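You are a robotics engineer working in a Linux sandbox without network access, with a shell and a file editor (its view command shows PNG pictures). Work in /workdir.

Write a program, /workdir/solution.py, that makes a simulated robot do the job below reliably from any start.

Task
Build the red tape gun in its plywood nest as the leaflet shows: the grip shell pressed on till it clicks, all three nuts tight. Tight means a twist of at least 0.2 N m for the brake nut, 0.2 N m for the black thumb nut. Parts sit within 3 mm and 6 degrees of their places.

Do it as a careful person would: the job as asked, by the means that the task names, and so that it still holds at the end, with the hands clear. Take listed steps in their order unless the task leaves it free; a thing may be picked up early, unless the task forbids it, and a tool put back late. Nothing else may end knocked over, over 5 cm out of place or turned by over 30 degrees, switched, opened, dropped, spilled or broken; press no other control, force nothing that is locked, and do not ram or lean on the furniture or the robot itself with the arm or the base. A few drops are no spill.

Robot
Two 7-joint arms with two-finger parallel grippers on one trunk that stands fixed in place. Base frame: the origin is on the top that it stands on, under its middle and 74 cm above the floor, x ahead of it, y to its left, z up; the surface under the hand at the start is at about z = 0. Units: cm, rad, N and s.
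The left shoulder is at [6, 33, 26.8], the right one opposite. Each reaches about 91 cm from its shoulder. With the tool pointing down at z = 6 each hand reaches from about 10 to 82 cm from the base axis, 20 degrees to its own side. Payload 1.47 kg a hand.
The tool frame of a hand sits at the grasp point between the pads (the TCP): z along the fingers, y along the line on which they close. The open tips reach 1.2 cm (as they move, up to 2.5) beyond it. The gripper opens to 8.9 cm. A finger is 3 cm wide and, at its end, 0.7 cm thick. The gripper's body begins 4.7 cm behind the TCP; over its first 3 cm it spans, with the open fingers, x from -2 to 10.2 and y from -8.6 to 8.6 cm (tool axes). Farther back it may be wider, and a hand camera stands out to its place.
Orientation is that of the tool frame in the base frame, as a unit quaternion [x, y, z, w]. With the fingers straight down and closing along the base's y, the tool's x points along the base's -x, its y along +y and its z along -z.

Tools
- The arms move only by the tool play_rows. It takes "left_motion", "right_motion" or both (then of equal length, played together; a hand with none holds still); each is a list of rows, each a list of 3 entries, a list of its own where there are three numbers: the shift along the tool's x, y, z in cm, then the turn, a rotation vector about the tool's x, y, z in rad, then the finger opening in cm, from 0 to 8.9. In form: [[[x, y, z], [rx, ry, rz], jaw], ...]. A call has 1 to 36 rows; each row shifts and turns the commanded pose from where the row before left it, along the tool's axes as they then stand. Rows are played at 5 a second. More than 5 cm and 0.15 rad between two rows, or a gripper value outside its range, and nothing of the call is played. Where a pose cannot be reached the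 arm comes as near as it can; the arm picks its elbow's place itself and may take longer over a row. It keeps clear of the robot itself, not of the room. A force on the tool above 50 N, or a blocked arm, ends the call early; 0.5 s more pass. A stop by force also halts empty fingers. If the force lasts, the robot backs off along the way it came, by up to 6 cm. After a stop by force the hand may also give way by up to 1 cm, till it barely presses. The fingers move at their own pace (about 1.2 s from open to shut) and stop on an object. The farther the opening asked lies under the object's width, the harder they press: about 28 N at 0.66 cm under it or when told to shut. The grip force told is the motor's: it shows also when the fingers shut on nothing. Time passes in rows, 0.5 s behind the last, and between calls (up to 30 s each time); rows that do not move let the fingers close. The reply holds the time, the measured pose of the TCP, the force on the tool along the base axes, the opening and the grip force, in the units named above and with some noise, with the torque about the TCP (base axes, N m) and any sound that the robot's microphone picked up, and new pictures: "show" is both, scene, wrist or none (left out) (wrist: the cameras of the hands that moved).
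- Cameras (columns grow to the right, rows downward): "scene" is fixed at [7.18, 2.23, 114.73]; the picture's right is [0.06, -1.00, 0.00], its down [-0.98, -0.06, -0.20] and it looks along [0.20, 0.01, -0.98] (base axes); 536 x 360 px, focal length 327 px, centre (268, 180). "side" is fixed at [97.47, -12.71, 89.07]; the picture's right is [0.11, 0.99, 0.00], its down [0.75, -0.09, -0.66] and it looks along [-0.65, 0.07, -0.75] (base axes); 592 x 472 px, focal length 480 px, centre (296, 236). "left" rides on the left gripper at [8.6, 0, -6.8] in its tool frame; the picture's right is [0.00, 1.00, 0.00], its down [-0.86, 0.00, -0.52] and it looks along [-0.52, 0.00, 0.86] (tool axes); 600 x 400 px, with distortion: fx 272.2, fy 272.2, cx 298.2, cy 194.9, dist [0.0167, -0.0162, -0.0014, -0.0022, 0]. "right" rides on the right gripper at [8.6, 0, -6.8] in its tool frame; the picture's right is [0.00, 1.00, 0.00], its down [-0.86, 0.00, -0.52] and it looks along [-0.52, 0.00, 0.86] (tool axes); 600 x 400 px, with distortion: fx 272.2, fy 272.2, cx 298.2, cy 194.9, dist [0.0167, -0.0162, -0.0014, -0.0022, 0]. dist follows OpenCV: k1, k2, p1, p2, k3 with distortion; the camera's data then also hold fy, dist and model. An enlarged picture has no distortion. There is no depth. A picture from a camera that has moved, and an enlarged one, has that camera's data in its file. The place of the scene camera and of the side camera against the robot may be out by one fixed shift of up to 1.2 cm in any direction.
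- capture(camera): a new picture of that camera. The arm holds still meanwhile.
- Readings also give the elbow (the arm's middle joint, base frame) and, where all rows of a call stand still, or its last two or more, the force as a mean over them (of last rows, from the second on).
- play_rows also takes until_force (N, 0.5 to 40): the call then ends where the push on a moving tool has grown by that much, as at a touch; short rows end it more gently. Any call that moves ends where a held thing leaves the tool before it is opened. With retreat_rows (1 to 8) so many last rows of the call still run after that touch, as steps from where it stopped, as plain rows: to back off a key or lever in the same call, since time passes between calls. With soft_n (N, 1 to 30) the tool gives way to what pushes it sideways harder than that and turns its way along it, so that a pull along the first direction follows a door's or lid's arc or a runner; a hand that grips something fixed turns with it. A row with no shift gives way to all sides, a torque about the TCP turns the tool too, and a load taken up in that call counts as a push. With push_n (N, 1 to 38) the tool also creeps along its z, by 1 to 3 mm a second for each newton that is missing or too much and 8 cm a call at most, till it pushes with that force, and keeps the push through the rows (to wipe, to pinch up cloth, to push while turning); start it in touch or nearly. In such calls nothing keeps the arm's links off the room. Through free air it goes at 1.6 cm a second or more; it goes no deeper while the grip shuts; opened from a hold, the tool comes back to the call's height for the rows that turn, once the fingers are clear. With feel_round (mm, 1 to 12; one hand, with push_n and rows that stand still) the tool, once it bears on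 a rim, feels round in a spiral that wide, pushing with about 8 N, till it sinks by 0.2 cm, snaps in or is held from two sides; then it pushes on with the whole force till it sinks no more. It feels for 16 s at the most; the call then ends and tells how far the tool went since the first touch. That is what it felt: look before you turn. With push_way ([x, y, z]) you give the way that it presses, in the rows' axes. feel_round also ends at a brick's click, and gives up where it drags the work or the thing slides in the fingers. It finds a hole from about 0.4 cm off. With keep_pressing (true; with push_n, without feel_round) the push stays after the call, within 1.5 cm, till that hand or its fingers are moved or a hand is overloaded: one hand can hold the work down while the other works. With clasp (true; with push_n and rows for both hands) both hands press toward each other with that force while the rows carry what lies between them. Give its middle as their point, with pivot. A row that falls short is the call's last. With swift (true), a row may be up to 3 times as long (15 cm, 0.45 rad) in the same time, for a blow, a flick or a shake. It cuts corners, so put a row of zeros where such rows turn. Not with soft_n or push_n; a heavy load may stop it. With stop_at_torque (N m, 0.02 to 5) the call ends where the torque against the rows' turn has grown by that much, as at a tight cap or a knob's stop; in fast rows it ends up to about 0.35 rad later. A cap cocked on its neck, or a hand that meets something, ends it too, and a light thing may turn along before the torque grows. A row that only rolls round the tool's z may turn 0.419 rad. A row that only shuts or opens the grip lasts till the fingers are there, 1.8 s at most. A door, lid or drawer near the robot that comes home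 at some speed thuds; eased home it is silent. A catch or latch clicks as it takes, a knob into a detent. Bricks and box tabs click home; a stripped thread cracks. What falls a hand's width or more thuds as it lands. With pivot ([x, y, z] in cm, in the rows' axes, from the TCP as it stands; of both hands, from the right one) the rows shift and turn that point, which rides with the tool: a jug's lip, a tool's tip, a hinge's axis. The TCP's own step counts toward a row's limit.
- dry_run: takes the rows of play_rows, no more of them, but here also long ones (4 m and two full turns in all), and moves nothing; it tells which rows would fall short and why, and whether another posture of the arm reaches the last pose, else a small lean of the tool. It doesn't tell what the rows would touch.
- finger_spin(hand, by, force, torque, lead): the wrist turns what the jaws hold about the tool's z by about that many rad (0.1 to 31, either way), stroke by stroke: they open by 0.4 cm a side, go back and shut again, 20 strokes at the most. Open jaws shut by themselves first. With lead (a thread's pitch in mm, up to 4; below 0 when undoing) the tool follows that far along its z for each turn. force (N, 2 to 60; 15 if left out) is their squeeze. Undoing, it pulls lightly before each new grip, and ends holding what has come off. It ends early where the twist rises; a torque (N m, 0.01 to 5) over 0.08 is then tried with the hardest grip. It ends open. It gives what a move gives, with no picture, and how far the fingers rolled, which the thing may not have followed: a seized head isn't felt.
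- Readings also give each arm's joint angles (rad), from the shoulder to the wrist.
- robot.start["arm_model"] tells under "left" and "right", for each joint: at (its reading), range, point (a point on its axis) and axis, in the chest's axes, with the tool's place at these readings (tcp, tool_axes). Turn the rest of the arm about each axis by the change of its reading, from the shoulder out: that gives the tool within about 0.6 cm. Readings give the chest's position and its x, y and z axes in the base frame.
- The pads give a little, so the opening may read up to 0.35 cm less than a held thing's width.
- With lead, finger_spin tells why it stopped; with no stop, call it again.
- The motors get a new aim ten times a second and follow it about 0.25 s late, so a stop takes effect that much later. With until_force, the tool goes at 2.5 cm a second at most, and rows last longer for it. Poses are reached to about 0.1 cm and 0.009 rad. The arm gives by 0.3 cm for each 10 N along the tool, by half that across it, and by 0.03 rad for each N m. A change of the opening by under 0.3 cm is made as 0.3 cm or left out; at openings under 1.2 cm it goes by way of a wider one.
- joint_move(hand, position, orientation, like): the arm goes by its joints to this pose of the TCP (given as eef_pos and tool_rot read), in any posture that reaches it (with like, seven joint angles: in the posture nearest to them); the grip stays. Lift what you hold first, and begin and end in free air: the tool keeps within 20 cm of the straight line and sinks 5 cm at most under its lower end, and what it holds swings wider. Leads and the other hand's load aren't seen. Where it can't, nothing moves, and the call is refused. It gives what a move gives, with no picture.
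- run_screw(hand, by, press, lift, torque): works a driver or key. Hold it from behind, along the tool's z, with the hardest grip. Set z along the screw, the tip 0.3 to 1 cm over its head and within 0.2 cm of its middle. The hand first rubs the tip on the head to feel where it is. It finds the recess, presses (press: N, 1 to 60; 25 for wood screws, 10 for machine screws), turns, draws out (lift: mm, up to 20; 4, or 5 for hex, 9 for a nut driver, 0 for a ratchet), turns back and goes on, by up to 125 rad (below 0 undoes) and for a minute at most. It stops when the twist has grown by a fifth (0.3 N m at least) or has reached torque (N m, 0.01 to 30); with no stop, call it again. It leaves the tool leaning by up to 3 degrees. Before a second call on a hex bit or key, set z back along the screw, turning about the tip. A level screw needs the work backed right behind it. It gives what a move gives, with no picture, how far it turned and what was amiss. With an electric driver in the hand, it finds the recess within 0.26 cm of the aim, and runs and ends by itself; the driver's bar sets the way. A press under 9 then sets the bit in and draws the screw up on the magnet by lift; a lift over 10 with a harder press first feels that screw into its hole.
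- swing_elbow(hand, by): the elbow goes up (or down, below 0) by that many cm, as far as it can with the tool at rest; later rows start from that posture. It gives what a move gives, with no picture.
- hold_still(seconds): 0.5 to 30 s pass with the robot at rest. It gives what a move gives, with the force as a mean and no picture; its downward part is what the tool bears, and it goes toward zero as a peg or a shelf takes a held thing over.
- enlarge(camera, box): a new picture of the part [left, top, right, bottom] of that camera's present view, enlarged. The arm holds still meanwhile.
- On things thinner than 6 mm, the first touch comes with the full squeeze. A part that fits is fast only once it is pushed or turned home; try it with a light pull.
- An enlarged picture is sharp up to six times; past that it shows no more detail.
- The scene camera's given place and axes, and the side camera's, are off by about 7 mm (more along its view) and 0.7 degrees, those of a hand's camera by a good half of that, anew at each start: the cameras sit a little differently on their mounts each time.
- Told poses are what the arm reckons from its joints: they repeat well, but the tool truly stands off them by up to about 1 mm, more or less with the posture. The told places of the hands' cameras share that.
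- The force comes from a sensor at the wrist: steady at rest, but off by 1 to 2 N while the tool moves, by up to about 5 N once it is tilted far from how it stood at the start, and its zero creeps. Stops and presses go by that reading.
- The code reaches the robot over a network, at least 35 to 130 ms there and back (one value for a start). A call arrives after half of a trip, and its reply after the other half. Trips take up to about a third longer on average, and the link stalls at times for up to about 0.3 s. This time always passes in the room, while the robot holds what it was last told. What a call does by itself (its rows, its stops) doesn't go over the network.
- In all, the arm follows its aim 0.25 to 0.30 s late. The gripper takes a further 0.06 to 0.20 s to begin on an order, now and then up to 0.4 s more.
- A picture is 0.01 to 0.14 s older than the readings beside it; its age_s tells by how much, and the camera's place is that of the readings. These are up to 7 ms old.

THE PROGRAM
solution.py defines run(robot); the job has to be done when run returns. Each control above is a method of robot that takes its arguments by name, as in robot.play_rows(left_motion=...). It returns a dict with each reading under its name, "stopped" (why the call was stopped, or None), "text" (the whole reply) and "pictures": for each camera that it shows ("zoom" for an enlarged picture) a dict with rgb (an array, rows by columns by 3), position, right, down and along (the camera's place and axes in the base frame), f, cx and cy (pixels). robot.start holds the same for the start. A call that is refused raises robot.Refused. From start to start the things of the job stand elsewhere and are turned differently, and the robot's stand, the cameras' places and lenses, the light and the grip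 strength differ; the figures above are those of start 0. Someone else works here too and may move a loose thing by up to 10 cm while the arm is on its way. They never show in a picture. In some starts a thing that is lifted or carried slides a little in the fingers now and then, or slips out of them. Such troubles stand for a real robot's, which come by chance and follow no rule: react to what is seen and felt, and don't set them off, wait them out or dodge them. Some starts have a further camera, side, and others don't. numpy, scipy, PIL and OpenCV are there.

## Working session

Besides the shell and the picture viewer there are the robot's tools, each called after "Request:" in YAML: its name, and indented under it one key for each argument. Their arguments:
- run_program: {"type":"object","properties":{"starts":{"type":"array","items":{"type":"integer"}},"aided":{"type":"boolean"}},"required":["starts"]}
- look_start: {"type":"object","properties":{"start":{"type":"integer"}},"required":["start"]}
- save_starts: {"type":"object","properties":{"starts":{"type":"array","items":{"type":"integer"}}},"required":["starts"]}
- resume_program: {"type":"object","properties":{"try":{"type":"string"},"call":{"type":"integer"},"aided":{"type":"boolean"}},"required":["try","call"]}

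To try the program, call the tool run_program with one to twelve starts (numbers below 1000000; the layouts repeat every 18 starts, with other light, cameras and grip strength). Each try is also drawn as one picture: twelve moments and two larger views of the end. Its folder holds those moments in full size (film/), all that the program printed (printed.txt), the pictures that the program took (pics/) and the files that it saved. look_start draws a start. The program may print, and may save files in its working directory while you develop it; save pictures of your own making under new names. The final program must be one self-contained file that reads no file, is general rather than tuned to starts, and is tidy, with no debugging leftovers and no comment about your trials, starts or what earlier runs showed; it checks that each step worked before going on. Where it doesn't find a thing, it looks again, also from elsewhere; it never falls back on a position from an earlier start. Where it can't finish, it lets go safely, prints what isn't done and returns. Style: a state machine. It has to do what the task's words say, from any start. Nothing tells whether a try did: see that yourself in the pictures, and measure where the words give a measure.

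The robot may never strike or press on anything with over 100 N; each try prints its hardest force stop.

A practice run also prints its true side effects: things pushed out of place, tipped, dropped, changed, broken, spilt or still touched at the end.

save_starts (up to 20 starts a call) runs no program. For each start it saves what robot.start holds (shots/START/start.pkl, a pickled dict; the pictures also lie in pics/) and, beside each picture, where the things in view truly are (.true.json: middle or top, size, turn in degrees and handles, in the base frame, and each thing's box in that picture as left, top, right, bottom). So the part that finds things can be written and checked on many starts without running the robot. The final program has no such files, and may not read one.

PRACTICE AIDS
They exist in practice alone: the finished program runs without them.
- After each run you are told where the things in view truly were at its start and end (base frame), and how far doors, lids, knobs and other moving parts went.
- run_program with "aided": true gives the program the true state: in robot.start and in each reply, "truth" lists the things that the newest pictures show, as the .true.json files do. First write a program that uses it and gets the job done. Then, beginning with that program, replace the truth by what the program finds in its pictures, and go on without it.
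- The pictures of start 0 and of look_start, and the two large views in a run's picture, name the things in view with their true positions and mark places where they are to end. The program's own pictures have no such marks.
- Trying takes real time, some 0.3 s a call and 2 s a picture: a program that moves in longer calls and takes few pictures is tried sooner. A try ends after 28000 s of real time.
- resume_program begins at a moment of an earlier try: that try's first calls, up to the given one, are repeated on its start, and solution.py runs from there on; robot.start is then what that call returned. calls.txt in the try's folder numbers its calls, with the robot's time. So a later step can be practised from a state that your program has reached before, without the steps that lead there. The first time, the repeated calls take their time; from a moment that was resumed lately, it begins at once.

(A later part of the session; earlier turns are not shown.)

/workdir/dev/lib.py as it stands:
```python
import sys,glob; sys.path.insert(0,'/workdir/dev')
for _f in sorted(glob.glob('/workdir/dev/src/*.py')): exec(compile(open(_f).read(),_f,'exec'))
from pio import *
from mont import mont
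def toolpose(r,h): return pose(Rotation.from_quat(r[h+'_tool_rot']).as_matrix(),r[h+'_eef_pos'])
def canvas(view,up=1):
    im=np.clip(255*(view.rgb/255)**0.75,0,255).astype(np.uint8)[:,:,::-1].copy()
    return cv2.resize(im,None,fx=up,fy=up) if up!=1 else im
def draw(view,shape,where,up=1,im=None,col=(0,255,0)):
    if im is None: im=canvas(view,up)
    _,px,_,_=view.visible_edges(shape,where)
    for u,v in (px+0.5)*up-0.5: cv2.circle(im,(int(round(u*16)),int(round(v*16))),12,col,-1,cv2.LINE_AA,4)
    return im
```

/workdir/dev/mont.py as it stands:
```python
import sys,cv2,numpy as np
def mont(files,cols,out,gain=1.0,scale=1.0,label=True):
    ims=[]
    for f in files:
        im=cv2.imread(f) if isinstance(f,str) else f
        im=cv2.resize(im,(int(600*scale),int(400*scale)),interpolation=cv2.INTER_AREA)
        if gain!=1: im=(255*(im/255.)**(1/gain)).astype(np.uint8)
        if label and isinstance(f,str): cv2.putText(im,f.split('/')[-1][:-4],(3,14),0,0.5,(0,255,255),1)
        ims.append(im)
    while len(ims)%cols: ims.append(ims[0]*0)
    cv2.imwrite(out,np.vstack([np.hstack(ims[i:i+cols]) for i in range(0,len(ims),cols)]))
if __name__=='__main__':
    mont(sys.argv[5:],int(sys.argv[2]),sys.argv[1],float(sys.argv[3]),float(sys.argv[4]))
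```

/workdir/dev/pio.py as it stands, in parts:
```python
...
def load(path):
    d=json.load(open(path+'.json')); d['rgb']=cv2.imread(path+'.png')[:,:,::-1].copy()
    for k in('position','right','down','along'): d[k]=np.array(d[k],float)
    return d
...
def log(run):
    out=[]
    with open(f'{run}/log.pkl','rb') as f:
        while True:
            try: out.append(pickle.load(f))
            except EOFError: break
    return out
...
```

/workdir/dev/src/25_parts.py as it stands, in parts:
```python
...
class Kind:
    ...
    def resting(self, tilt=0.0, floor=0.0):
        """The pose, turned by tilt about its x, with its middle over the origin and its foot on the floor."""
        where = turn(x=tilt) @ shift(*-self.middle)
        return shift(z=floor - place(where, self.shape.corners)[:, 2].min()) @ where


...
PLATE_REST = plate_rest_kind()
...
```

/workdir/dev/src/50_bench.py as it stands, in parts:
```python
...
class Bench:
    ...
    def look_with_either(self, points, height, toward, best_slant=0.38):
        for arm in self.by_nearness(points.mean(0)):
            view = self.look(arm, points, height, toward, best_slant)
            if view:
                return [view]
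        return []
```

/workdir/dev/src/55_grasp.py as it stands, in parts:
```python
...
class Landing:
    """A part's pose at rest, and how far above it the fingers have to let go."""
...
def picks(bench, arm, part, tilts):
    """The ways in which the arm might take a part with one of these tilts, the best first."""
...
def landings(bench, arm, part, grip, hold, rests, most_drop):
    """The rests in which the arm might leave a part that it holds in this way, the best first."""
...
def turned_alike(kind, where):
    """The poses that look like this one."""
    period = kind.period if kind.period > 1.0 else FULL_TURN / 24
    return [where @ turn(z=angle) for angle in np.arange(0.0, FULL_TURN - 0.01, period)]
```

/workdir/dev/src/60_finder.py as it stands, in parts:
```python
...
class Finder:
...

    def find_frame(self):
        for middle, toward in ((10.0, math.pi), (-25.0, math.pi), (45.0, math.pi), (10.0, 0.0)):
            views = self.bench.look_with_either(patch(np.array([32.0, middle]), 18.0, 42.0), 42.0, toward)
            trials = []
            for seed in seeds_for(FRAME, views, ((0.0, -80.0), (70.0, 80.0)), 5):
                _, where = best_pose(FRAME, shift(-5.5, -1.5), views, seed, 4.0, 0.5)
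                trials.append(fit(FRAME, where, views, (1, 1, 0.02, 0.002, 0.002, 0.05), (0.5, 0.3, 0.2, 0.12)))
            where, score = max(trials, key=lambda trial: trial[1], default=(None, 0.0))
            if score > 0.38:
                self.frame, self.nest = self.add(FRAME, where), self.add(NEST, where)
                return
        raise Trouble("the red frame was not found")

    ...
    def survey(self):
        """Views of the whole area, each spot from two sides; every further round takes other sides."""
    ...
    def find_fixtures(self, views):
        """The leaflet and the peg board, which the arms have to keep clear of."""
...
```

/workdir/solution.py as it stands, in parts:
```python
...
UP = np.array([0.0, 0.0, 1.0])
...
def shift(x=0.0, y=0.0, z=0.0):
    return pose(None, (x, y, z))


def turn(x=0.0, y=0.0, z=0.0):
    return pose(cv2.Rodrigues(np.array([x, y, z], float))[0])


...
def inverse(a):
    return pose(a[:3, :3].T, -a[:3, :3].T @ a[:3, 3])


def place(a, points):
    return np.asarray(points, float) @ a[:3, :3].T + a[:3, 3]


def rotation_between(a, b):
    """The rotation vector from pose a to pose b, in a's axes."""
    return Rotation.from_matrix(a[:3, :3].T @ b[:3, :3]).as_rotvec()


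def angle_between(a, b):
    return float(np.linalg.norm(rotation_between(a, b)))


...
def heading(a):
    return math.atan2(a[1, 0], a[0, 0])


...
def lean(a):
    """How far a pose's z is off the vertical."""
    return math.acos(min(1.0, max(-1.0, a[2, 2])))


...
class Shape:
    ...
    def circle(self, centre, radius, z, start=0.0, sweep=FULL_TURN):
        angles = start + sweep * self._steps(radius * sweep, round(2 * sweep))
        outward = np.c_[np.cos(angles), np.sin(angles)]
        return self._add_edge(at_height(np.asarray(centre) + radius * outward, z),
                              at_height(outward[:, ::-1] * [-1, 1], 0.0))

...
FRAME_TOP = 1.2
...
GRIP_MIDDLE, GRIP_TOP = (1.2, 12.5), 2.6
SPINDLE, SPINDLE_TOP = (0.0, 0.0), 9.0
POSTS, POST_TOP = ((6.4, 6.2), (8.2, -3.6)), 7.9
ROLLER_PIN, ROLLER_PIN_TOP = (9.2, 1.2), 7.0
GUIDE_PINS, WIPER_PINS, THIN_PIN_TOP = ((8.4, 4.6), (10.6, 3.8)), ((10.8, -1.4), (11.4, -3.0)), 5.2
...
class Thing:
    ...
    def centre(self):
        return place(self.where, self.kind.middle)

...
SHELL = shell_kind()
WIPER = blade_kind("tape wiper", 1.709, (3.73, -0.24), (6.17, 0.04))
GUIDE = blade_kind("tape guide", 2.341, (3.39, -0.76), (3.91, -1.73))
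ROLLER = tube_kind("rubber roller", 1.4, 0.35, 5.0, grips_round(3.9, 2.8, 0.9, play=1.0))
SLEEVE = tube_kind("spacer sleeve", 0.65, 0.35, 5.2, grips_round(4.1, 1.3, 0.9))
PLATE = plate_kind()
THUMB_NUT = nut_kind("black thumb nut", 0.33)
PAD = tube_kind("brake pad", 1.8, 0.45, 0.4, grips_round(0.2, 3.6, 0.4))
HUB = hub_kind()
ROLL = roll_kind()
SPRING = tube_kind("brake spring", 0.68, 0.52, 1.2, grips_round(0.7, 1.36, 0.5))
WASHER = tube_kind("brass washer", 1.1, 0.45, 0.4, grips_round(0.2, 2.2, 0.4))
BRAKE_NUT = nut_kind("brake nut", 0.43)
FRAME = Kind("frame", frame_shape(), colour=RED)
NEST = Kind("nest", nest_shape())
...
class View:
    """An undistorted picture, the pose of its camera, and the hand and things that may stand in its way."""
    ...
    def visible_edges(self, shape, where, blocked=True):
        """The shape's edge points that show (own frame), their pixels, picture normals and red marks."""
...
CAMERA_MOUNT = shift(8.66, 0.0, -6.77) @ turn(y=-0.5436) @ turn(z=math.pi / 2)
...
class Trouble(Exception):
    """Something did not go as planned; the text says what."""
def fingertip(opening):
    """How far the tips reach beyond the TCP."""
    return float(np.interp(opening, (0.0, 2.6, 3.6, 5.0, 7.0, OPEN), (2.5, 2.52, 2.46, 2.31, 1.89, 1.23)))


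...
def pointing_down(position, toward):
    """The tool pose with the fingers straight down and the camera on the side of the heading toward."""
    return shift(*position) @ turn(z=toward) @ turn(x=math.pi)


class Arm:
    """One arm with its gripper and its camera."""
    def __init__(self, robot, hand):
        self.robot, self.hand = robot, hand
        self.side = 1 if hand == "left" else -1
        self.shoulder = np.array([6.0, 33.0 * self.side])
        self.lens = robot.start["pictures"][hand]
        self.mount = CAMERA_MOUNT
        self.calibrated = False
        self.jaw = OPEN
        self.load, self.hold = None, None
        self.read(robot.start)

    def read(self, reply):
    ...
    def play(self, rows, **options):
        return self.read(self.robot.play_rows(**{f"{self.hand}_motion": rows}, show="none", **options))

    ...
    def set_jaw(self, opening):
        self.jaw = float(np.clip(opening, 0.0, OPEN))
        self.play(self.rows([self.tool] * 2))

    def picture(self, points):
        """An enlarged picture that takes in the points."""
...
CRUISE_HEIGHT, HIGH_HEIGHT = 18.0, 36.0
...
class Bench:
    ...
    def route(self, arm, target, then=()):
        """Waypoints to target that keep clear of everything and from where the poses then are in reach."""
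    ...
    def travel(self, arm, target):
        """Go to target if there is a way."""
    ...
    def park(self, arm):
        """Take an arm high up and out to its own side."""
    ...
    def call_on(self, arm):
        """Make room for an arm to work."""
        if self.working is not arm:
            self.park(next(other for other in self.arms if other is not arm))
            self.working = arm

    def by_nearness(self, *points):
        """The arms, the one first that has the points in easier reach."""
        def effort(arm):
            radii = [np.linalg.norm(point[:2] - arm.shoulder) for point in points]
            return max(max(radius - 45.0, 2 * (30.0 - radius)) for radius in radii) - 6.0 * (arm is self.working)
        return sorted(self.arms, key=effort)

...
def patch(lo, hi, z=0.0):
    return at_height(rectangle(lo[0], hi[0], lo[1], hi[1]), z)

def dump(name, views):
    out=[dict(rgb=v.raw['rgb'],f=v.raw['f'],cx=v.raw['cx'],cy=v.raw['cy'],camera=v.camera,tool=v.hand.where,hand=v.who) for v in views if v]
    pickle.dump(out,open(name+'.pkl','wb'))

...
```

```bash
cd /workdir && cat > dev/src/70_job.py <<'E'


# ---------------------------------------------------------------- the job, as a state machine

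HOVER = 7.0
MOST_TROUBLES = 8
IN_HAND = (0.12, 0.04, 0.04, 0.008, 0.02, 0.015)
SLID_IN_HAND = (0.5, 0.06, 0.5, 0.03, 0.2, 0.03)
IN_POCKET = (0.1, 0.1, 0.02, 0.002, 0.002, 0.008)


@dataclass
class Step:
    """A part's seat in the frame's axes, and the height of its underside when it first meets the frame."""
    kind: Kind
    seat: np.ndarray
    entry: float


def on_pins(pins):
    return shift(*pins[0], FRAME_TOP) @ turn(z=math.atan2(*np.subtract(pins[1], pins[0])[::-1]))


STEPS = (
    Step(SHELL, shift(*GRIP_MIDDLE, GRIP_TOP), 3.5),
    Step(WIPER, on_pins(WIPER_PINS), THIN_PIN_TOP),
    Step(GUIDE, on_pins(GUIDE_PINS), THIN_PIN_TOP),
    Step(ROLLER, shift(*ROLLER_PIN, FRAME_TOP), ROLLER_PIN_TOP),
    *(Step(SLEEVE, shift(*post, FRAME_TOP), POST_TOP) for post in POSTS),
    Step(PLATE, shift(*ROLLER_PIN, 6.4), POST_TOP),
    *(Step(THUMB_NUT, shift(*post, 6.7), POST_TOP) for post in POSTS),
    Step(PAD, shift(*SPINDLE, FRAME_TOP), SPINDLE_TOP),
    Step(HUB, shift(*SPINDLE, 1.6), SPINDLE_TOP),
    Step(ROLL, shift(*SPINDLE, 1.75), 4.55),
    Step(SPRING, shift(*SPINDLE, 5.6), SPINDLE_TOP),
    Step(WASHER, shift(*SPINDLE, 6.8), SPINDLE_TOP),
    Step(BRAKE_NUT, shift(*SPINDLE, 7.2), SPINDLE_TOP),
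)
NUTS = (THUMB_NUT, BRAKE_NUT)


def around(thing, margin):
    return np.vstack([thing.corners + margin * way for way in (*np.eye(3), *-np.eye(3))])


class Job:
    """Each state is a method that gives the next state."""

    def __init__(self, robot):
        self.robot, self.bench = robot, Bench(robot)
        self.finder = Finder(self.bench)
        self.loose, self.done, self.troubles = [], 0, 0
        self.part = self.arm = self.pick = self.landing = None

    @property
    def step(self):
        return STEPS[self.done]

    @property
    def frame(self):
        return self.finder.frame

    def start(self):
        for arm in self.bench.arms:
            arm.follow([shift(-3.0, 0.0, HIGH_HEIGHT - arm.tool[2, 3]) @ arm.tool])
        return self.find_frame

    def find_frame(self):
        self.finder.find_frame()
        return self.calibrate

    def calibrate(self):
        for arm in self.bench.by_nearness(self.frame.centre):
            if not arm.calibrated:
                self.finder.calibrate(arm)
        return self.take_stock

    def take_stock(self):
        views = self.finder.survey()
        self.finder.find_fixtures(views)
        missing = list(SEARCH_ORDER)
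        while True:
            for kind in list(missing):
                part = self.finder.search(kind, views, self.finder.area)
                if part:
                    missing.remove(kind)
                    self.loose.append(part)
                    if kind is PLATE:
                        self.finder.add(PLATE_REST, shift(z=-PLATE.perch) @ part.where)
            if not missing or self.finder.rounds >= 3:
                return self.choose_part
            views = self.finder.survey()

    def choose_part(self):
        if self.done == len(STEPS):
            return self.finish
        self.part = next((part for part in self.loose if part.kind is self.step.kind), None)
        return self.approach if self.part else self.seek

    def seek(self):
        kind, finder = self.step.kind, self.finder
        lost, self.part = self.part, None
        if lost:
            self.loose.remove(lost)
            self.bench.things.remove(lost)
            views = []
            for toward in (math.pi, 1.0, -1.0):
                views += self.bench.look_with_either(patch(lost.centre, 14.0, 14.0), 26.0, toward)
            self.part = finder.search(kind, views, (lost.centre[:2] - 15.0, lost.centre[:2] + 15.0))
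        self.part = self.part or finder.search(kind, finder.survey(), finder.area)
        if not self.part:
            raise Trouble(f"the {kind.name} was not found")
        self.loose.append(self.part)
        return self.approach

    def seatings(self, arm, pick):
        rests = turned_alike(self.step.kind, self.frame.where @ self.step.seat)
        return landings(self.bench, arm, self.part, pick.grip, pick.hold, rests, MOST_DROP)

    def approach(self):
        bench, part = self.bench, self.part
        for arm in bench.by_nearness(part.centre, self.frame.centre):
            for pick in picks(bench, arm, part, TILTS[0])[:6]:
                bench.call_on(arm)
                if self.seatings(arm, pick) and bench.route(arm, shift(z=HOVER) @ pick.tool, [pick.tool]):
                    self.arm, self.pick = arm, pick
                    arm.jaw = pick.opening
                    bench.travel(arm, shift(z=HOVER) @ pick.tool)
                    return self.locate
        raise Trouble(f"no hand can take the {part.kind.name}")

    def locate(self):
        arm, part = self.arm, self.part
        view = self.bench.view(arm, around(part, 1.2))
        where, score = fit(part.kind, part.where, [view], STANDING, (0.3, 0.2, 0.1, 0.05, 0.03))
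        if score < 0.3:
            return self.seek
        part.where = where
        options = [pick for pick in picks(self.bench, arm, part, (self.pick.tilt,))
                   if pick.grip.width == self.pick.grip.width and angle_between(pick.tool, arm.tool) < 0.2]
        if not options:
            return self.approach
        self.pick = options[0]
        return self.grasp

    def grasp(self):
        arm, part, pick = self.arm, self.part, self.pick
        arm.follow([shift(z=HOVER - 1.0) @ pick.tool])
        for rise in (1.0, 0.0):
            stopped = arm.follow([shift(z=rise) @ pick.tool], until_force=6.0)
            if stopped:
                raise Trouble(f"the fingers met something on their way to the {part.kind.name}")
        arm.set_jaw(0.0)
        if not -0.45 < arm.width - pick.grip.width < 0.25:
            raise Trouble(f"the fingers did not close on the {part.kind.name}")
        arm.load, arm.hold = part, pick.hold
        arm.follow([shift(z=HOVER) @ pick.tool], step=1.5)
        return self.carry

    def carry(self):
        arm = self.arm
        for landing in self.seatings(arm, self.pick)[:6]:
            tool = landing.where @ inverse(arm.hold)
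            hover = shift(z=self.step.entry + 2.0 - self.step.seat[2, 3]) @ tool
            if self.bench.route(arm, hover, [shift(z=landing.drop) @ tool]):
                self.landing = Landing(inverse(self.frame.where) @ landing.where, landing.drop)
                self.bench.travel(arm, hover)
                return self.align
        raise Trouble(f"the {self.part.kind.name} cannot be brought to its seat")

    def tool_for(self, underside):
        """The tool's pose that has the part over its seat with its underside at this height."""
        where = self.frame.where @ self.landing.where
        return shift(z=underside - where[2, 3]) @ where @ inverse(self.arm.hold)

    def measure(self):
        arm, part = self.arm, self.part
        close = self.bench.view(arm, np.vstack([around(part, 0.6), part.corners - 2.0 * UP]))
        wide = self.bench.view(arm, self.frame.corners)
        expected = arm.tool @ self.pick.hold
        where, score = fit(part.kind, expected, [close], IN_HAND, (0.12, 0.07, 0.04, 0.025), arm.tool)
        arm.hold = inverse(arm.tool) @ where
        self.frame.where, _ = fit(FRAME, self.finder.nest.where, [close, wide], IN_POCKET, (0.12, 0.07, 0.04))
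        return score

    def align(self):
        self.measure()
        self.arm.follow([self.tool_for(self.step.entry + 1.2)])
        self.arm.follow([self.tool_for(self.step.entry + 0.7)])
        self.measure()
        self.arm.follow([self.tool_for(self.step.entry + 0.3)])
        return self.lower

    def lower(self):
        arm, step = self.arm, self.step
        rest = step.seat[2, 3] + self.landing.drop
        arm.follow([self.tool_for(max(rest, step.entry - 0.6))], step=0.15, until_force=4.0)
        if step.kind in NUTS:
            return self.tighten
        if self.part.where[2, 3] > step.entry - 0.3:
            raise Trouble(f"the {step.kind.name} did not go on")
        arm.follow([self.tool_for(rest)], step=0.4, until_force=8.0)
        return self.let_go

    def tighten(self):
        arm = self.arm
        arm.load = None
        for _ in range(5):
            reply = arm.read(self.robot.finger_spin(hand=arm.hand, by=31.0, force=20.0, torque=0.3, lead=1.0))
            print(reply["text"])
            if reply["stopped"]:
                break
        return self.let_go

    def let_go(self):
        arm = self.arm
        arm.load = None
        arm.set_jaw(self.pick.grip.width + RELEASE_PLAY)
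        arm.follow([shift(z=HOVER) @ arm.tool], step=1.5)
        self.part.where = self.frame.where @ self.landing.where
        return self.press if self.step.kind is SHELL else self.inspect

    def press(self):
        arm = self.arm
        arm.set_jaw(0.0)
        top = place(self.part.where, (0.0, 0.0, 1.75))
        tool = pointing_down(top + fingertip(0.0) * UP, heading(arm.tool))
        arm.follow([shift(z=1.5) @ tool])
        arm.follow([tool], step=0.2, until_force=5.0)
        for _ in range(6):
            reply = arm.play([[[0, 0, 0.2], [0, 0, 0], 0.0]] + 2 * [[[0, 0, 0], [0, 0, 0], 0.0]])
            print(arm.tool[2, 3] - tool[2, 3], arm.force, {k: v for k, v in reply.items() if "sound" in k}, reply["stopped"])
        arm.follow([shift(z=HOVER) @ tool], step=1.5)
        return self.inspect

    def inspect(self):
        part = self.part
        view = self.bench.view(self.arm, around(part, 1.0))
        where, score = fit(part.kind, part.where, [view], (0.04, 0.04, 0.3, 0.005, 0.005, 0.02), (0.2, 0.1, 0.05, 0.03))
        self.loose.remove(part)
        self.done += 1
        return self.choose_part

    def finish(self):
        for arm in self.bench.arms:
            self.bench.park(arm)
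        return None
E
cat > dev/mains/dev.py <<'E'

import pickle, time, io, base64, os, traceback
np.set_printoptions(suppress=True,linewidth=200,precision=3)
G=globals()
class P(pickle.Pickler):
    def persistent_id(s,o):
        if isinstance(o,Logged): return ('robot',)
        if isinstance(o,type) and G.get(o.__name__) is o and o.__module__==Job.__module__: return ('g',o.__name__)
        if isinstance(o,Kind):
            for k,v in G.items():
                if v is o: return ('g',k)
        if isinstance(o,np.ndarray) and o.ndim==3 and o.dtype==np.uint8: return ('z',o.shape)
class U(pickle.Unpickler):
    def persistent_load(s,p): return s.robot if p[0]=='robot' else G[p[1]] if p[0]=='g' else np.zeros(p[1],np.uint8)
NOW={'state':'','n':0,'view':0}
_vi=View.__init__
def _v(self,picture,*a):
    _vi(self,picture,*a); self.raw=picture; self.no=NOW['view']; NOW['view']+=1
    with open('views.pkl','ab') as f:
        pickle.dump(dict(no=self.no,state=NOW['n'],f=picture['f'],cx=picture['cx'],cy=picture['cy'],camera=self.camera,tool=self.hand.where,
                     jpg=cv2.imencode('.png',picture['rgb'])[1] if False else None),f)
View.__init__=_v
_fit=fit
def fit(kind,where,views,spread,blurs=(0.2,0.1,0.05,0.03),axes=None):
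    w,sc=_fit(kind,where,views,spread,blurs,axes)
    if NOW['state'] not in QUIET:
        R=np.eye(3) if axes is None else axes[:3,:3]
        d=R.T@(place(w,kind.middle)-place(where,kind.middle)); r=R.T@where[:3,:3]@rotation_between(where,w)
        print(f'   fit {kind.name} v{views[0].no} s={sc:.2f} d={d.round(2)} r={r.round(3)}')
        v=views[0]; im=np.clip(255*(v.raw['rgb']/255.)**0.7,0,255).astype(np.uint8)[:,:,::-1].copy() if not hasattr(v,'im') else v.im
        for u,vv in v.visible_edges(kind.shape,w)[1]: cv2.circle(im,(int(round(u*16)),int(round(vv*16))),10,(0,255,0) if kind is not FRAME else (255,255,0),-1,cv2.LINE_AA,4)
        cv2.putText(im,f"v{v.no} {NOW['state']}",(3,14),0,.5,(0,255,255),1); v.im=im; cv2.imwrite(f'fit_{v.no:03d}.jpg',im)
    return w,sc
QUIET=('find_frame','calibrate','take_stock','seek')
_follow=Arm.follow
def follow(s,wp,step=4.0,**o):
    r=_follow(s,wp,step,**o)
    if NOW['state'] in ('grasp','align','lower','press') or r:
        print(f'   mv {s.hand[0]} to z={wp[-1][2,3]:.2f} err={(s.tool[:3,3]-wp[-1][:3,3]).round(2)} rot={(wp[-1][:3,:3]@rotation_between(wp[-1],s.tool)).round(3)} F={s.force} w={s.width} {r or ""}')
    return r
Arm.follow=follow
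_search=Finder.search
def search(s,kind,*a):
    t=time.process_time(); p=_search(s,kind,*a); print('   search',kind.name,p and p.centre.round(1),p and round(lean(p.where),2),round(time.process_time()-t)); return p
Finder.search=search
_conf=Finder.confirm
def conf(s,kind,w):
    r=_conf(s,kind,w); print('   confirm',kind.name,w[:3,3].round(1),round(r[0],2)); return r
Finder.confirm=conf
_cal=calibrate
def calibrate(views,frame,mount):
    m,w,sc=_cal(views,frame,mount); print('   calib',len(views),(inverse(CAMERA_MOUNT)@m)[:3,3].round(2),rotation_between(CAMERA_MOUNT,m).round(3),w[:3,3].round(2),round(heading(w),4),round(sc,2)); return m,w,sc
def run(robot):
    robot=Logged(robot)
    if RESUME:
        u=U(io.BytesIO(base64.b64decode(RESUME))); u.robot=robot; job,name,robot._n=u.load(); state=getattr(job,name)
        r=robot.hold_still(seconds=0.5)
        for a in job.bench.arms: a.read(r)
        PATCH(job)
    else:
        job=Job(robot); state=job.start
    while state:
        name=state.__name__; NOW['state']=name; NOW['n']=robot._n
        with open(f'st_{robot._n:04d}_{name}.pkl','wb') as f: P(f).dump((job,name,robot._n))
        print(f'[{robot._n} t={robot.t} cpu={time.process_time():.0f}] {name} {job.step.kind.name if job.done<len(STEPS) else ""}',flush=True)
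        if STOP(job,name): break
        try: state=state()
        except Trouble as e:
            print('TROUBLE',e)
            if not hasattr(job,'recover') or not RECOVER: break
            state=job.recover(e)
E
cat > dev/logger.py <<'E'

import pickle as _pk
class Logged:
    """dev only: records every call and reply"""
    def __init__(s,robot):
        s._r=robot; s.start=robot.start; s.Refused=robot.Refused; s._f=open('log.pkl','wb'); s._n=0; s.t=0
        s._dump('start',{},robot.start)
    def _dump(s,name,k,r):
        q={a:b for a,b in r.items() if a!='pictures'}
        q['pictures']={c:{a:b for a,b in p.items() if a!='rgb'} for c,p in r.get('pictures',{}).items()}
        q['n']=s._n; s.t=r.get('t',s.t)
        _pk.dump((name,k,q),s._f); s._f.flush()
    def __getattr__(s,name):
        fn=getattr(s._r,name)
        def call(**k):
            try: r=fn(**k)
            except s.Refused as e:
                s._dump(name,k,{'refused':str(e)}); print('   refused',name,str(e)[:200]); raise
            s._n+=1; s._dump(name,k,r)
            for key in r:
                if 'sound' in key or 'heard' in key: print('   SOUND',key,r[key])
            return r
        return call
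E
cat > dev/build.py <<'E'
"""build.py -> final; build.py dev [resume=PATH.pkl] [stop=EXPR] [patch=CODE] [recover=0]"""
import sys,glob,os,base64
src=''.join(open(f).read() for f in sorted(glob.glob('/workdir/dev/src/*.py')))
if len(sys.argv)>1:
    o=dict(a.split('=',1) for a in sys.argv[2:])
    res=base64.b64encode(open(glob.glob(o['resume'])[0],'rb').read()).decode() if 'resume' in o else ''
    src+=f"\nRESUME={res!r}\nRECOVER={o.get('recover','1')}\nSTOP=lambda job,name: {o.get('stop','False')}\ndef PATCH(job): {o.get('patch','pass')}\n"
    src+=open('/workdir/dev/logger.py').read()+'\n'+open(f'/workdir/dev/mains/{sys.argv[1]}.py').read()
compile(src,'solution.py','exec')
open('/workdir/solution.py','w').write(src); print(len(src.splitlines()),'lines')
E
python dev/build.py dev && python - <<'E'
import pickle,time
exec(open('/workdir/solution.py').read())
class R:
    Refused=Exception
    start=pickle.load(open('/workdir/shots/0/start.pkl','rb'))
import os; os.chdir('/tmp')
job=Job(Logged(R)); b=job.bench
fr=shift(31,-22); job.finder.frame=job.finder.add(FRAME,fr); job.finder.nest=job.finder.add(NEST,fr)
for i,st in enumerate(STEPS):
    job.done=i; part=job.part=job.finder.add(st.kind,shift(30,-45)@st.kind.resting(0,st.kind.perch)); t=time.time()
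    pk=picks(b,b.arms[1],part,(0.0,)); t1=time.time()
    L=job.seatings(b.arms[1],pk[0])
    print(st.kind.name,len(pk),pk[0].grip.width,round(pk[0].tool[2,3],2),round(t1-t,1),len(L),[(round(l.drop,2),round(heading(l.where@inverse(pk[0].hold)),2)) for l in L[:3]],round(time.time()-t1,1))
    part.where=fr@st.seat
f=io.BytesIO(); P(f).dump((job,'x',1)); print(len(f.getvalue())); u=U(io.BytesIO(f.getvalue())); u.robot=None; j=u.load()[0]; print(j.part.kind is BRAKE_NUT)
E
```

```text
1608 lines
grip shell 2 3.4 2.87 0.0 2 [(0.0, 1.57), (0.0, -1.57)] 0.0
tape wiper 3 1.1 5.51 0.0 1 [(0.0, -1.21)] 0.0
tape guide 3 1.1 5.51 0.0 1 [(0.0, -0.35)] 0.0
rubber roller 22 2.8 5.51 0.1 22 [(np.float64(2.17), 0.52), (np.float64(2.17), 0.79), (np.float64(2.17), 0.26)] 0.2
spacer sleeve 22 1.3 5.71 0.1 22 [(0.0, -0.52), (0.0, -0.79), (0.0, 2.36)] 0.2
spacer sleeve 22 1.3 5.71 0.1 22 [(0.0, 0.52), (0.0, 0.26), (0.0, 0.79)] 0.1
side plate 2 5.4 3.08 0.0 1 [(0.0, -1.45)] 0.0
black thumb nut 22 2.58 2.77 0.1 22 [(0.0, 0.79), (0.0, 0.52), (0.0, 1.05)] 0.1
black thumb nut 22 2.58 2.77 0.1 22 [(0.0, 0.52), (0.0, 0.26), (0.0, 0.79)] 0.1
brake pad 22 3.6 4.06 0.1 22 [(np.float64(1.25), 0.79), (np.float64(1.25), 0.52), (np.float64(1.25), 1.05)] 0.2
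tape hub 44 2.2 5.67 0.3 22 [(0.0, 0.79), (0.0, 0.52), (0.0, 1.05)] 0.1
tape roll 22 1.11 5.81 0.1 21 [(0.0, 0.52), (0.0, 0.79), (0.0, 0.26)] 0.1
brake spring 22 1.36 2.71 0.2 22 [(0.0, 0.79), (0.0, 0.52), (0.0, 1.05)] 0.2
brass washer 22 2.2 4.12 0.2 22 [(0.0, 0.79), (0.0, 0.52), (0.0, 1.05)] 0.2
brake nut 22 2.58 2.77 0.2 22 [(0.0, 0.79), (0.0, 0.52), (0.0, 1.05)] 0.2
26528
True
```

Request:
run_program:
  starts: [0]
  aided: true

```text
start 0: the program ran to its end; ended at 445 s after 223 calls; force stops 0; side effects: none; picture: runs/013_start0/film.png
truly, at the start (base frame, cm): brake pad middle [27.5, 23.0, 2.0], turned -90.0 degrees; tape hub middle [18.5, -22.3, 2.0], turned 118.0 degrees; blue tape roll middle [25.2, -52.4, 2.4], turned -86.0 degrees; brake spring middle [12.7, -10.4, 0.6], turned 148.0 degrees; brass washer middle [27.5, 11.2, 2.0], turned -90.0 degrees; tape guide middle [22.2, -7.6, 2.5], turned 26.0 degrees; tape wiper middle [63.6, 25.7, 2.5], turned 176.0 degrees; rubber roller middle [47.8, -19.3, 2.5], turned -171.0 degrees; spacer sleeve middle [39.5, 29.0, 2.6], turned 145.0 degrees; spacer sleeve middle [22.2, -1.5, 2.6], turned -153.0 degrees; side plate middle [42.0, -35.4, 1.4], turned -105.0 degrees; brake nut middle [51.0, -50.6, 0.8], turned -79.0 degrees; black thumb nut middle [37.2, -55.4, 0.8], turned -158.0 degrees; black thumb nut middle [15.7, -45.7, 0.8], turned -65.0 degrees; grip shell middle [27.6, -35.7, 0.9], turned -155.0 degrees; peg board middle [35.8, 17.0, 1.2], turned -90.0 degrees
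truly, at the end (base frame, cm): brake pad middle [27.5, 23.0, 2.0], turned -90.0 degrees; tape hub middle [18.5, -22.3, 2.0], turned 118.0 degrees; blue tape roll middle [25.2, -52.4, 2.4], turned -86.0 degrees; brake spring middle [12.7, -10.4, 0.6], turned 148.0 degrees; brass washer middle [27.5, 11.2, 2.0], turned -90.0 degrees; tape guide middle [20.0, -14.2, 2.5], turned 26.0 degrees; tape wiper middle [43.2, -21.7, 3.9], turned -90.0 degrees; rubber roller middle [47.8, -19.3, 2.5], turned -171.0 degrees; spacer sleeve middle [39.5, 29.0, 2.6], turned 145.0 degrees; spacer sleeve middle [22.2, -1.5, 2.6], turned -153.0 degrees; side plate middle [42.0, -35.4, 1.4], turned -105.0 degrees; brake nut middle [51.0, -50.6, 0.8], turned -79.0 degrees; black thumb nut middle [37.2, -55.4, 0.8], turned -158.0 degrees; black thumb nut middle [15.7, -45.7, 0.8], turned -65.0 degrees; grip shell middle [32.7, -5.2, 3.6], turned -90.0 degrees; tape gun frame middle [36.4, -10.9, 5.0], turned -90.0 degrees
.4] {} None
   SOUND heard snap
0.11836724943556476 [-3.5 -8.9 28. ] {} None
   mv r to z=13.84 err=[-0.03 -0.13 -1.12] rot=[0.003 0.003 0.   ] F=[ 0.3  0.8 -0.2] w=0.0 
[185 t=384.9 cpu=44] inspect grip shell
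   fit grip shell v48 s=0.53 d=[-0.   -0.02  0.02] r=[-0.    -0.     0.001]
[186 t=384.9 cpu=44] choose_part tape wiper
[186 t=384.9 cpu=44] approach tape wiper
[191 t=397.4 cpu=44] locate tape wiper
   fit tape wiper v49 s=0.56 d=[-0.01  0.04 -0.  ] r=[0.002 0.001 0.004]
[192 t=397.4 cpu=44] grasp tape wiper
   mv l to z=11.50 err=[ 0.04 -0.02  0.03] rot=[ 0.001  0.    -0.003] F=[0.1 0.2 0. ] w=2.27 
   mv l to z=6.50 err=[ 0.02 -0.04  0.06] rot=[-0.008 -0.001  0.005] F=[ 0.1  0.4 -0.2] w=2.27 
   mv l to z=5.50 err=[ 0.03  0.03 -0.02] rot=[ 0.001  0.    -0.003] F=[0.1 0.3 0.3] w=2.27 
   mv l to z=12.50 err=[-0.12 -0.02 -0.08] rot=[ 0.001  0.    -0.003] F=[ 0.1  0.1 -0.3] w=1.04 
[197 t=406.1 cpu=44] carry tape wiper
[201 t=414.9 cpu=45] align tape wiper
   fit tape wiper v50 s=0.51 d=[-0.02 -0.   -0.01] r=[ 0.006 -0.     0.003]
   fit frame v50 s=0.77 d=[ 0.02  0.01 -0.01] r=[-0.     0.     0.004]
   mv l to z=11.90 err=[-0.05 -0.06 -0.03] rot=[-0.001 -0.     0.004] F=[0.3 0.2 0.1] w=1.04 
   mv l to z=11.40 err=[0.07 0.06 0.05] rot=[-0.001 -0.    -0.006] F=[0.2 0.3 0.1] w=1.04 
   fit tape wiper v52 s=0.53 d=[-0.02 -0.   -0.01] r=[0.005 0.001 0.002]
   fit frame v52 s=0.77 d=[-0.    0.02 -0.01] r=[0.    0.002 0.003]
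   mv l to z=11.00 err=[ 0.03 -0.01 -0.07] rot=[ 0.001 -0.002  0.001] F=[0.1 0.1 0.2] w=1.04 
[208 t=418.5 cpu=45] lower tape wiper
   mv l to z=10.10 err=[0.04 0.01 0.04] rot=[ 0.001 -0.002  0.001] F=[0.2 0.1 0. ] w=1.04 
   mv l to z=6.70 err=[-0.03 -0.05  0.15] rot=[-0.001 -0.003  0.001] F=[ 0.3 -0.4  1.7] w=1.04 
[210 t=423.1 cpu=45] let_go tape wiper
[212 t=426.1 cpu=45] inspect tape wiper
   fit tape wiper v54 s=0.56 d=[-0.03  0.04  0.17] r=[-0.008  0.009  0.002]
[213 t=426.1 cpu=45] choose_part tape guide
[213 t=426.1 cpu=45] approach tape guide
[218 t=438.6 cpu=45] locate tape guide
   fit tape guide v55 s=0.56 d=[ 0.01 -0.04 -0.04] r=[-0.001  0.002  0.005]
[219 t=438.6 cpu=45] grasp tape guide
   mv r to z=11.44 err=[-0.02 -0.1   0.04] rot=[ 0.003  0.002 -0.004] F=[ 0.1  0.6 -0.2] w=2.27 
   mv r to z=6.44 err=[0.14 0.03 0.02] rot=[-0.002 -0.004  0.003] F=[ 0.   0.9 -0.2] w=2.27 
   mv r to z=5.44 err=[-0.05  0.05 -0.09] rot=[-0.002 -0.004  0.003] F=[ 0.2  0.7 -0.2] w=2.27 
TROUBLE the fingers did not close on the tape guide
```

```bash
cd /workdir && cat runs/013_start0/printed.txt | cut -c1-220 | head -80; ls runs/013_start0 | tr '\n' ' '; wc -l runs/013_start0/calls.txt
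```

```text
[0 t=0.0 cpu=0] start grip shell
[2 t=2.4 cpu=0] find_frame grip shell
[7 t=10.6 cpu=3] calibrate grip shell
   calib 5 [-0.16  0.3   0.36] [ 0.002 -0.009  0.006] [ 31.5  -17.69  -0.01] -0.0025 0.68
   calib 5 [-0.    0.17 -0.04] [ 0.002 -0.003 -0.001] [ 31.5  -17.71   0.01] 0.0024 0.64
[43 t=80.4 cpu=5] take_stock grip shell
   search side plate [ 42.  -35.5   1.3] 0.0 2
   search tape roll [ 25.2 -52.4   2.4] 0.0 0
   confirm tape hub [ 18.5 -22.3  -0. ] 0.62
   search tape hub [ 18.5 -22.3   2. ] 0.0 1
   search tape wiper [63.6 25.5  2.5] 0.0 1
   search brake pad [27.5 23.   1.9] 0.0 0
   confirm brake nut [ 51.  -50.5  -0. ] 0.69
   search brake nut [ 51.  -50.6   0.7] 0.0 1
   search brass washer [27.5 11.2  1.9] 0.0 0
   confirm black thumb nut [ 15.7 -45.7  -0. ] 0.65
   search black thumb nut [ 15.7 -45.7   0.8] 0.0 1
   confirm black thumb nut [ 37.2 -55.5   0. ] 0.65
   search black thumb nut [ 37.2 -55.5   0.8] 0.0 1
   search grip shell [ 27.6 -35.7   0.9] 0.0 1
   search spacer sleeve [39.5 29.   2.6] 0.0 0
   search spacer sleeve [22.2 -1.5  2.6] 0.0 0
   confirm rubber roller [ 47.8 -19.3   0. ] 0.8
   search rubber roller [ 47.8 -19.3   2.5] 0.0 2
   confirm tape guide [21.7 -9.3 -0. ] 0.78
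   search tape guide [22.1 -7.5  2.5] 0.0 20
   confirm brake spring [ 12.7 -10.4  -0. ] 0.62
   search brake spring [ 12.7 -10.4   0.6] 0.0 1
[150 t=335.1 cpu=44] choose_part grip shell
[150 t=335.1 cpu=44] approach grip shell
[155 t=346.8 cpu=44] locate grip shell
   fit grip shell v43 s=0.56 d=[ 0.1  -0.04  0.01] r=[0. 0. 0.]
[156 t=346.8 cpu=44] grasp grip shell
   mv r to z=8.91 err=[-0.05 -0.09  0.  ] rot=[-0.004 -0.     0.005] F=[ 0.1  0.4 -0.1] w=4.64 
   mv r to z=3.91 err=[ 0.03  0.12 -0.02] rot=[ 0.006 -0.    -0.006] F=[0.2 0.2 0. ] w=4.64 
   mv r to z=2.91 err=[ 0.   -0.05  0.  ] rot=[-0.002  0.     0.005] F=[0.  0.3 0. ] w=4.64 
   mv r to z=9.91 err=[ 0.05 -0.08  0.07] rot=[ 0.004 -0.003 -0.006] F=[ 0.2  0.3 -0.4] w=3.39 
[161 t=355.4 cpu=44] carry grip shell
[164 t=360.4 cpu=44] align grip shell
   fit grip shell v44 s=0.30 d=[0.01 0.04 0.01] r=[ 0.    -0.007  0.002]
   fit frame v44 s=0.61 d=[ 0.03 -0.02 -0.02] r=[ 0.     0.001 -0.01 ]
   mv r to z=7.58 err=[ 0.03 -0.01  0.03] rot=[-0.    -0.005 -0.   ] F=[-0.1  0.3 -0.2] w=3.39 
   mv r to z=7.08 err=[-0.    0.05 -0.  ] rot=[-0.003  0.006 -0.   ] F=[ 0.2  0.3 -0.4] w=3.39 
   fit grip shell v46 s=0.37 d=[0.05 0.03 0.01] r=[ 0.005  0.009 -0.   ]
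   fit frame v46 s=0.62 d=[-0.07 -0.04 -0.02] r=[0.001 0.    0.001]
   mv r to z=6.68 err=[0.01 0.02 0.01] rot=[ 0.001 -0.002  0.002] F=[ 0.2  0.2 -0.2] w=3.39 
[171 t=363.8 cpu=44] lower grip shell
   mv r to z=5.78 err=[0.04 0.03 0.25] rot=[ 0.003 -0.002  0.004] F=[ 1.   1.2 -0.9] w=3.39 stopped in row 7 (right hand): the force on the tool changed by as much as was asked; the commanded pose now lies on the row's l
   mv r to z=5.48 err=[0.07 0.02 0.28] rot=[ 0.003 -0.002 -0.006] F=[1.5 1.1 5.5] w=3.39 
[173 t=367.1 cpu=44] let_go grip shell
[175 t=370.7 cpu=44] press grip shell
   mv r to z=8.34 err=[ 0.01 -0.07  0.03] rot=[-0.006  0.003  0.001] F=[ 0.2  0.4 -0.1] w=0.0 
   mv r to z=6.84 err=[0.01 0.04 0.23] rot=[0.004 0.001 0.001] F=[0.  0.6 0.7] w=0.0 stopped in row 9 (right hand): the force on the tool changed by as much as was asked; the commanded pose now lies on the row's line, as
0.2183672494355644 [-0.7 -0.6  5. ] {} None
0.20836724943556462 [-1.5 -3.3 10.6] {} None
0.20836724943556462 [-2.3 -5.1 15.6] {} None
0.17836724943556437 [-1.6 -5.1 19.6] {} None
0.17836724943556437 [-2.5 -6.6 24.4] {} None
   SOUND heard snap
0.11836724943556476 [-3.5 -8.9 28. ] {} None
   mv r to z=13.84 err=[-0.03 -0.13 -1.12] rot=[0.003 0.003 0.   ] F=[ 0.3  0.8 -0.2] w=0.0 
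[185 t=384.9 cpu=44] inspect grip shell
   fit grip shell v48 s=0.53 d=[-0.   -0.02  0.02] r=[-0.    -0.     0.001]
[186 t=384.9 cpu=44] choose_part tape wiper
[186 t=384.9 cpu=44] approach tape wiper
[191 t=397.4 cpu=44] locate tape wiper
   fit tape wiper v49 s=0.56 d=[-0.01  0.04 -0.  ] r=[0.002 0.001 0.004]
[192 t=397.4 cpu=44] grasp tape wiper
   mv l to z=11.50 err=[ 0.04 -0.02  0.03] rot=[ 0.001  0.    -0.003] F=[0.1 0.2 0. ] w=2.27 
   mv l to z=6.50 err=[ 0.02 -0.04  0.06] rot=[-0.008 -0.001  0.005] F=[ 0.1  0.4 -0.2] w=2.27 
   mv l to z=5.50 err=[ 0.03  0.03 -0.02] rot=[ 0.001  0.    -0.003] F=[0.1 0.3 0.3] w=2.27 
   mv l to z=12.50 err=[-0.12 -0.02 -0.08] rot=[ 0.001  0.    -0.003] F=[ 0.1  0.1 -0.3] w=1.04 
[197 t=406.1 cpu=44] carry tape wiper
[201 t=414.9 cpu=45] align tape wiper
   fit tape wiper v50 s=0.51 d=[-0.02 -0.   -0.01] r=[ 0.006 -0.     0.003]
   fit frame v50 s=0.77 d=[ 0.02  0.01 -0.01] r=[-0.     0.     0.004]
   mv l to z=11.90 err=[-0.05 -0.06 -0.03] rot=[-0.001 -0.     0.004] F=[0.3 0.2 0.1] w=1.04 
   mv l to z=11.40 err=[0.07 0.06 0.05] rot=[-0.001 -0.    -0.006] F=[0.2 0.3 0.1] w=1.04 
   fit tape wiper v52 s=0.53 d=[-0.02 -0.   -0.01] r=[0.005 0.001 0.002]
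   fit frame v52 s=0.77 d=[-0.    0.02 -0.01] r=[0.    0.002 0.003]
calls.txt film film.png fit_043.jpg fit_044.jpg fit_046.jpg fit_048.jpg fit_049.jpg fit_050.jpg fit_052.jpg fit_054.jpg fit_055.jpg log.pkl pics printed.txt solution.py st_0000_start.pkl st_0002_find_frame.pkl st_0007_calibrate.pkl st_0043_take_stock.pkl st_0150_approach.pkl st_0150_choose_part.pkl st_0155_locate.pkl st_0156_grasp.pkl st_0161_carry.pkl st_0164_align.pkl st_0171_lower.pkl st_0173_let_go.pkl st_0175_press.pkl st_0185_inspect.pkl st_0186_approach.pkl st_0186_choose_part.pkl st_0191_locate.pkl st_0192_grasp.pkl st_0197_carry.pkl st_0201_align.pkl st_0208_lower.pkl st_0210_let_go.pkl st_0212_inspect.pkl st_0213_approach.pkl st_0213_choose_part.pkl st_0218_locate.pkl st_0219_grasp.pkl views.pkl 223 runs/013_start0/calls.txt
```

View /workdir/runs/013_start0/film.png

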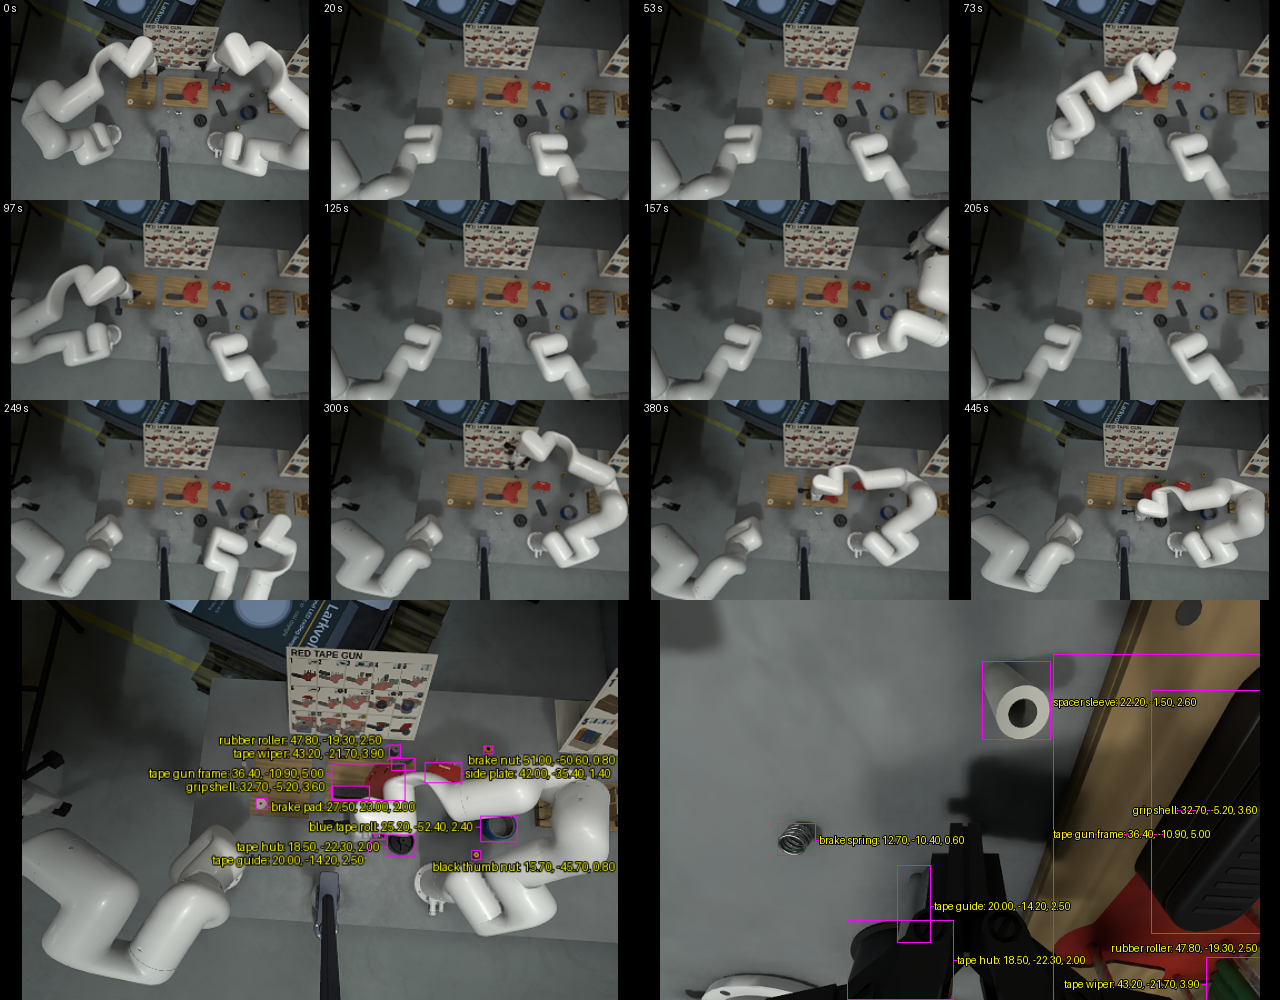

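```bash
cd /workdir && python dev/mont.py pics/m.png 3 1 1 runs/013_start0/fit_04[34689].jpg runs/013_start0/fit_05[245].jpg && python - <<'E'
exec(open('/workdir/dev/lib.py').read())
L=log('/workdir/runs/013_start0')
for n,k,r in L:
    if r.get('n') in (172,178,179,184,210): print(r['n'],n,{a:b for a,b in k.items() if 'motion' not in a},[l for l in r['text'].split('\n') if not l.startswith(('left_','chest','right_j','right_elb'))])
print(set(k for n,_,r in L for k in r))
E
```

```text
172 play_rows {'show': 'none', 'until_force': 4.0} ['t: 365.8', 'right_eef_pos: [32.59, -5.25, 6.03]', 'right_tool_rot: [0.705, 0.71, 0.001, 0.004]', 'right_force: [1.0, 1.2, -0.9]', 'right_torque: [-0.04, 0.02, 0.01]', 'right_gripper_width: 3.39', 'right_grip_force: 27.9', "right joints allow a turn about the tool's z of: [3.665, -3.142]", "stopped in row 7 (right hand): the force on the tool changed by as much as was asked; the commanded pose now lies on the row's line, as far along as the tool got"]
178 play_rows {'show': 'none', 'until_force': 5.0} ['t: 375.9', 'right_eef_pos: [32.6, -5.21, 7.07]', 'right_tool_rot: [0.708, 0.707, 0.001, -0.002]', 'right_force: [0.0, 0.6, 0.7]', 'right_torque: [-0.1, 0.01, -0.02]', 'right_gripper_width: 0.0', 'right_grip_force: 16.3', "right joints allow a turn about the tool's z of: [4.538, -3.142]", "stopped in row 9 (right hand): the force on the tool changed by as much as was asked; the commanded pose now lies on the row's line, as far along as the tool got"]
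179 play_rows {'show': 'none'} ['t: 377.1', 'right_eef_pos: [32.61, -5.18, 7.06]', 'right_tool_rot: [0.708, 0.707, 0.0, -0.001]', 'right_force: [-0.7, -0.6, 5.0]', 'right_mean force: [-0.48, -0.61, 5.02]', 'right_torque: [-0.18, 0.01, 0.0]', 'right_gripper_width: 0.0', 'right_grip_force: 21.5', "right joints allow a turn about the tool's z of: [3.665, -3.142]"]
184 play_rows {'show': 'none'} ['t: 383.1', 'right_eef_pos: [32.65, -5.12, 6.96]', 'right_tool_rot: [0.708, 0.706, 0.0, 0.0]', 'right_force: [-3.5, -8.9, 28.0]', 'right_mean force: [-3.35, -8.89, 27.66]', 'right_torque: [-0.38, 0.11, -0.01]', 'right_gripper_width: 0.0', 'right_grip_force: 22.0', "right joints allow a turn about the tool's z of: [3.665, -3.142]", 'heard: snap']
210 play_rows {'show': 'none', 'until_force': 8.0} ['t: 423.1', 'right_eef_pos: [17.57, -62.69, 36.18]', 'right_tool_rot: [0.98, 0.198, 0.002, 0.002]', 'right_force: [0.2, 0.5, -0.1]', 'right_torque: [-0.08, 0.03, -0.02]', 'right_gripper_width: 0.0', 'right_grip_force: 16.6', "left joints allow a turn about the tool's z of: [3.316, -3.665]"]
{'truth', 'stopped', '1.81 times; it has an f, cx and cy of its own', '4.75 times; it has an f, cx and cy of its own', 'left_eef_pos', 'left_tool_rot', 'right_mean force', '2.69 times; it has an f, cx and cy of its own', '2.20 times; it has an f, cx and cy of its own', '2.21 times; it has an f, cx and cy of its own', '5.93 times; it has an f, cx and cy of its own', '5.94 times; it has an f, cx and cy of its own', 'right_eef_pos', 'stopped in row 9 (right hand)', '5.96 times; it has an f, cx and cy of its own', 'text', "right joints allow a turn about the tool's z of", '2.61 times; it has an f, cx and cy of its own', '2.82 times; it has an f, cx and cy of its own', '1.73 times; it has an f, cx and cy of its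 own', 'left_grip_force', 'chest position', '5.27 times; it has an f, cx and cy of its own', '1.28 times; it has an f, cx and cy of its own', '2.90 times; it has an f, cx and cy of its own', 'pictures', '4.08 times; it has an f, cx and cy of its own', 'right_force', 'right_elbow', 'right_gripper_width', 'left_mean force', '1.25 times; it has an f, cx and cy of its own', 'heard', 'arm_model', '2.46 times; it has an f, cx and cy of its own', 'stopped in row 7 (right hand)', 'left_force', '1.48 times; it has an f, cx and cy of its own', '3.14 times; it has an f, cx and cy of its own', '1.57 times; it has an f, cx and cy of its own', 't', '1.56 times; it has an f, cx and cy of its own', '2.92 times; it has an f, cx and cy of its own', 'left_joint angles', '1.97 times; it has an f, cx and cy of its own', 'n', '4.25 times; it has an f, cx and cy of its own', 'right_grip_force', 'left_elbow', '2.45 times; it has an f, cx and cy of its own', '1.60 times; it has an f, cx and cy of its own', 'right_tool_rot', '1.78 times; it has an f, cx and cy of its own', '2.22 times; it has an f, cx and cy of its own', '1.91 times; it has an f, cx and cy of its own', 'right_torque', 'left_torque', "left joints allow a turn about the tool's z of", '1.47 times; it has an f, cx and cy of its own', 'left_gripper_width', '2.50 times; it has an f, cx and cy of its own', '1.09 times; it has an f, cx and cy of its own', 'right_joint angles', 'chest axes', '3.30 times; it has an f, cx and cy of its own', '1.59 times; it has an f, cx and cy of its own', 'every row is in reach', '2.85 times; it has an f, cx and cy of its own', '2.23 times; it has an f, cx and cy of its own'}
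```

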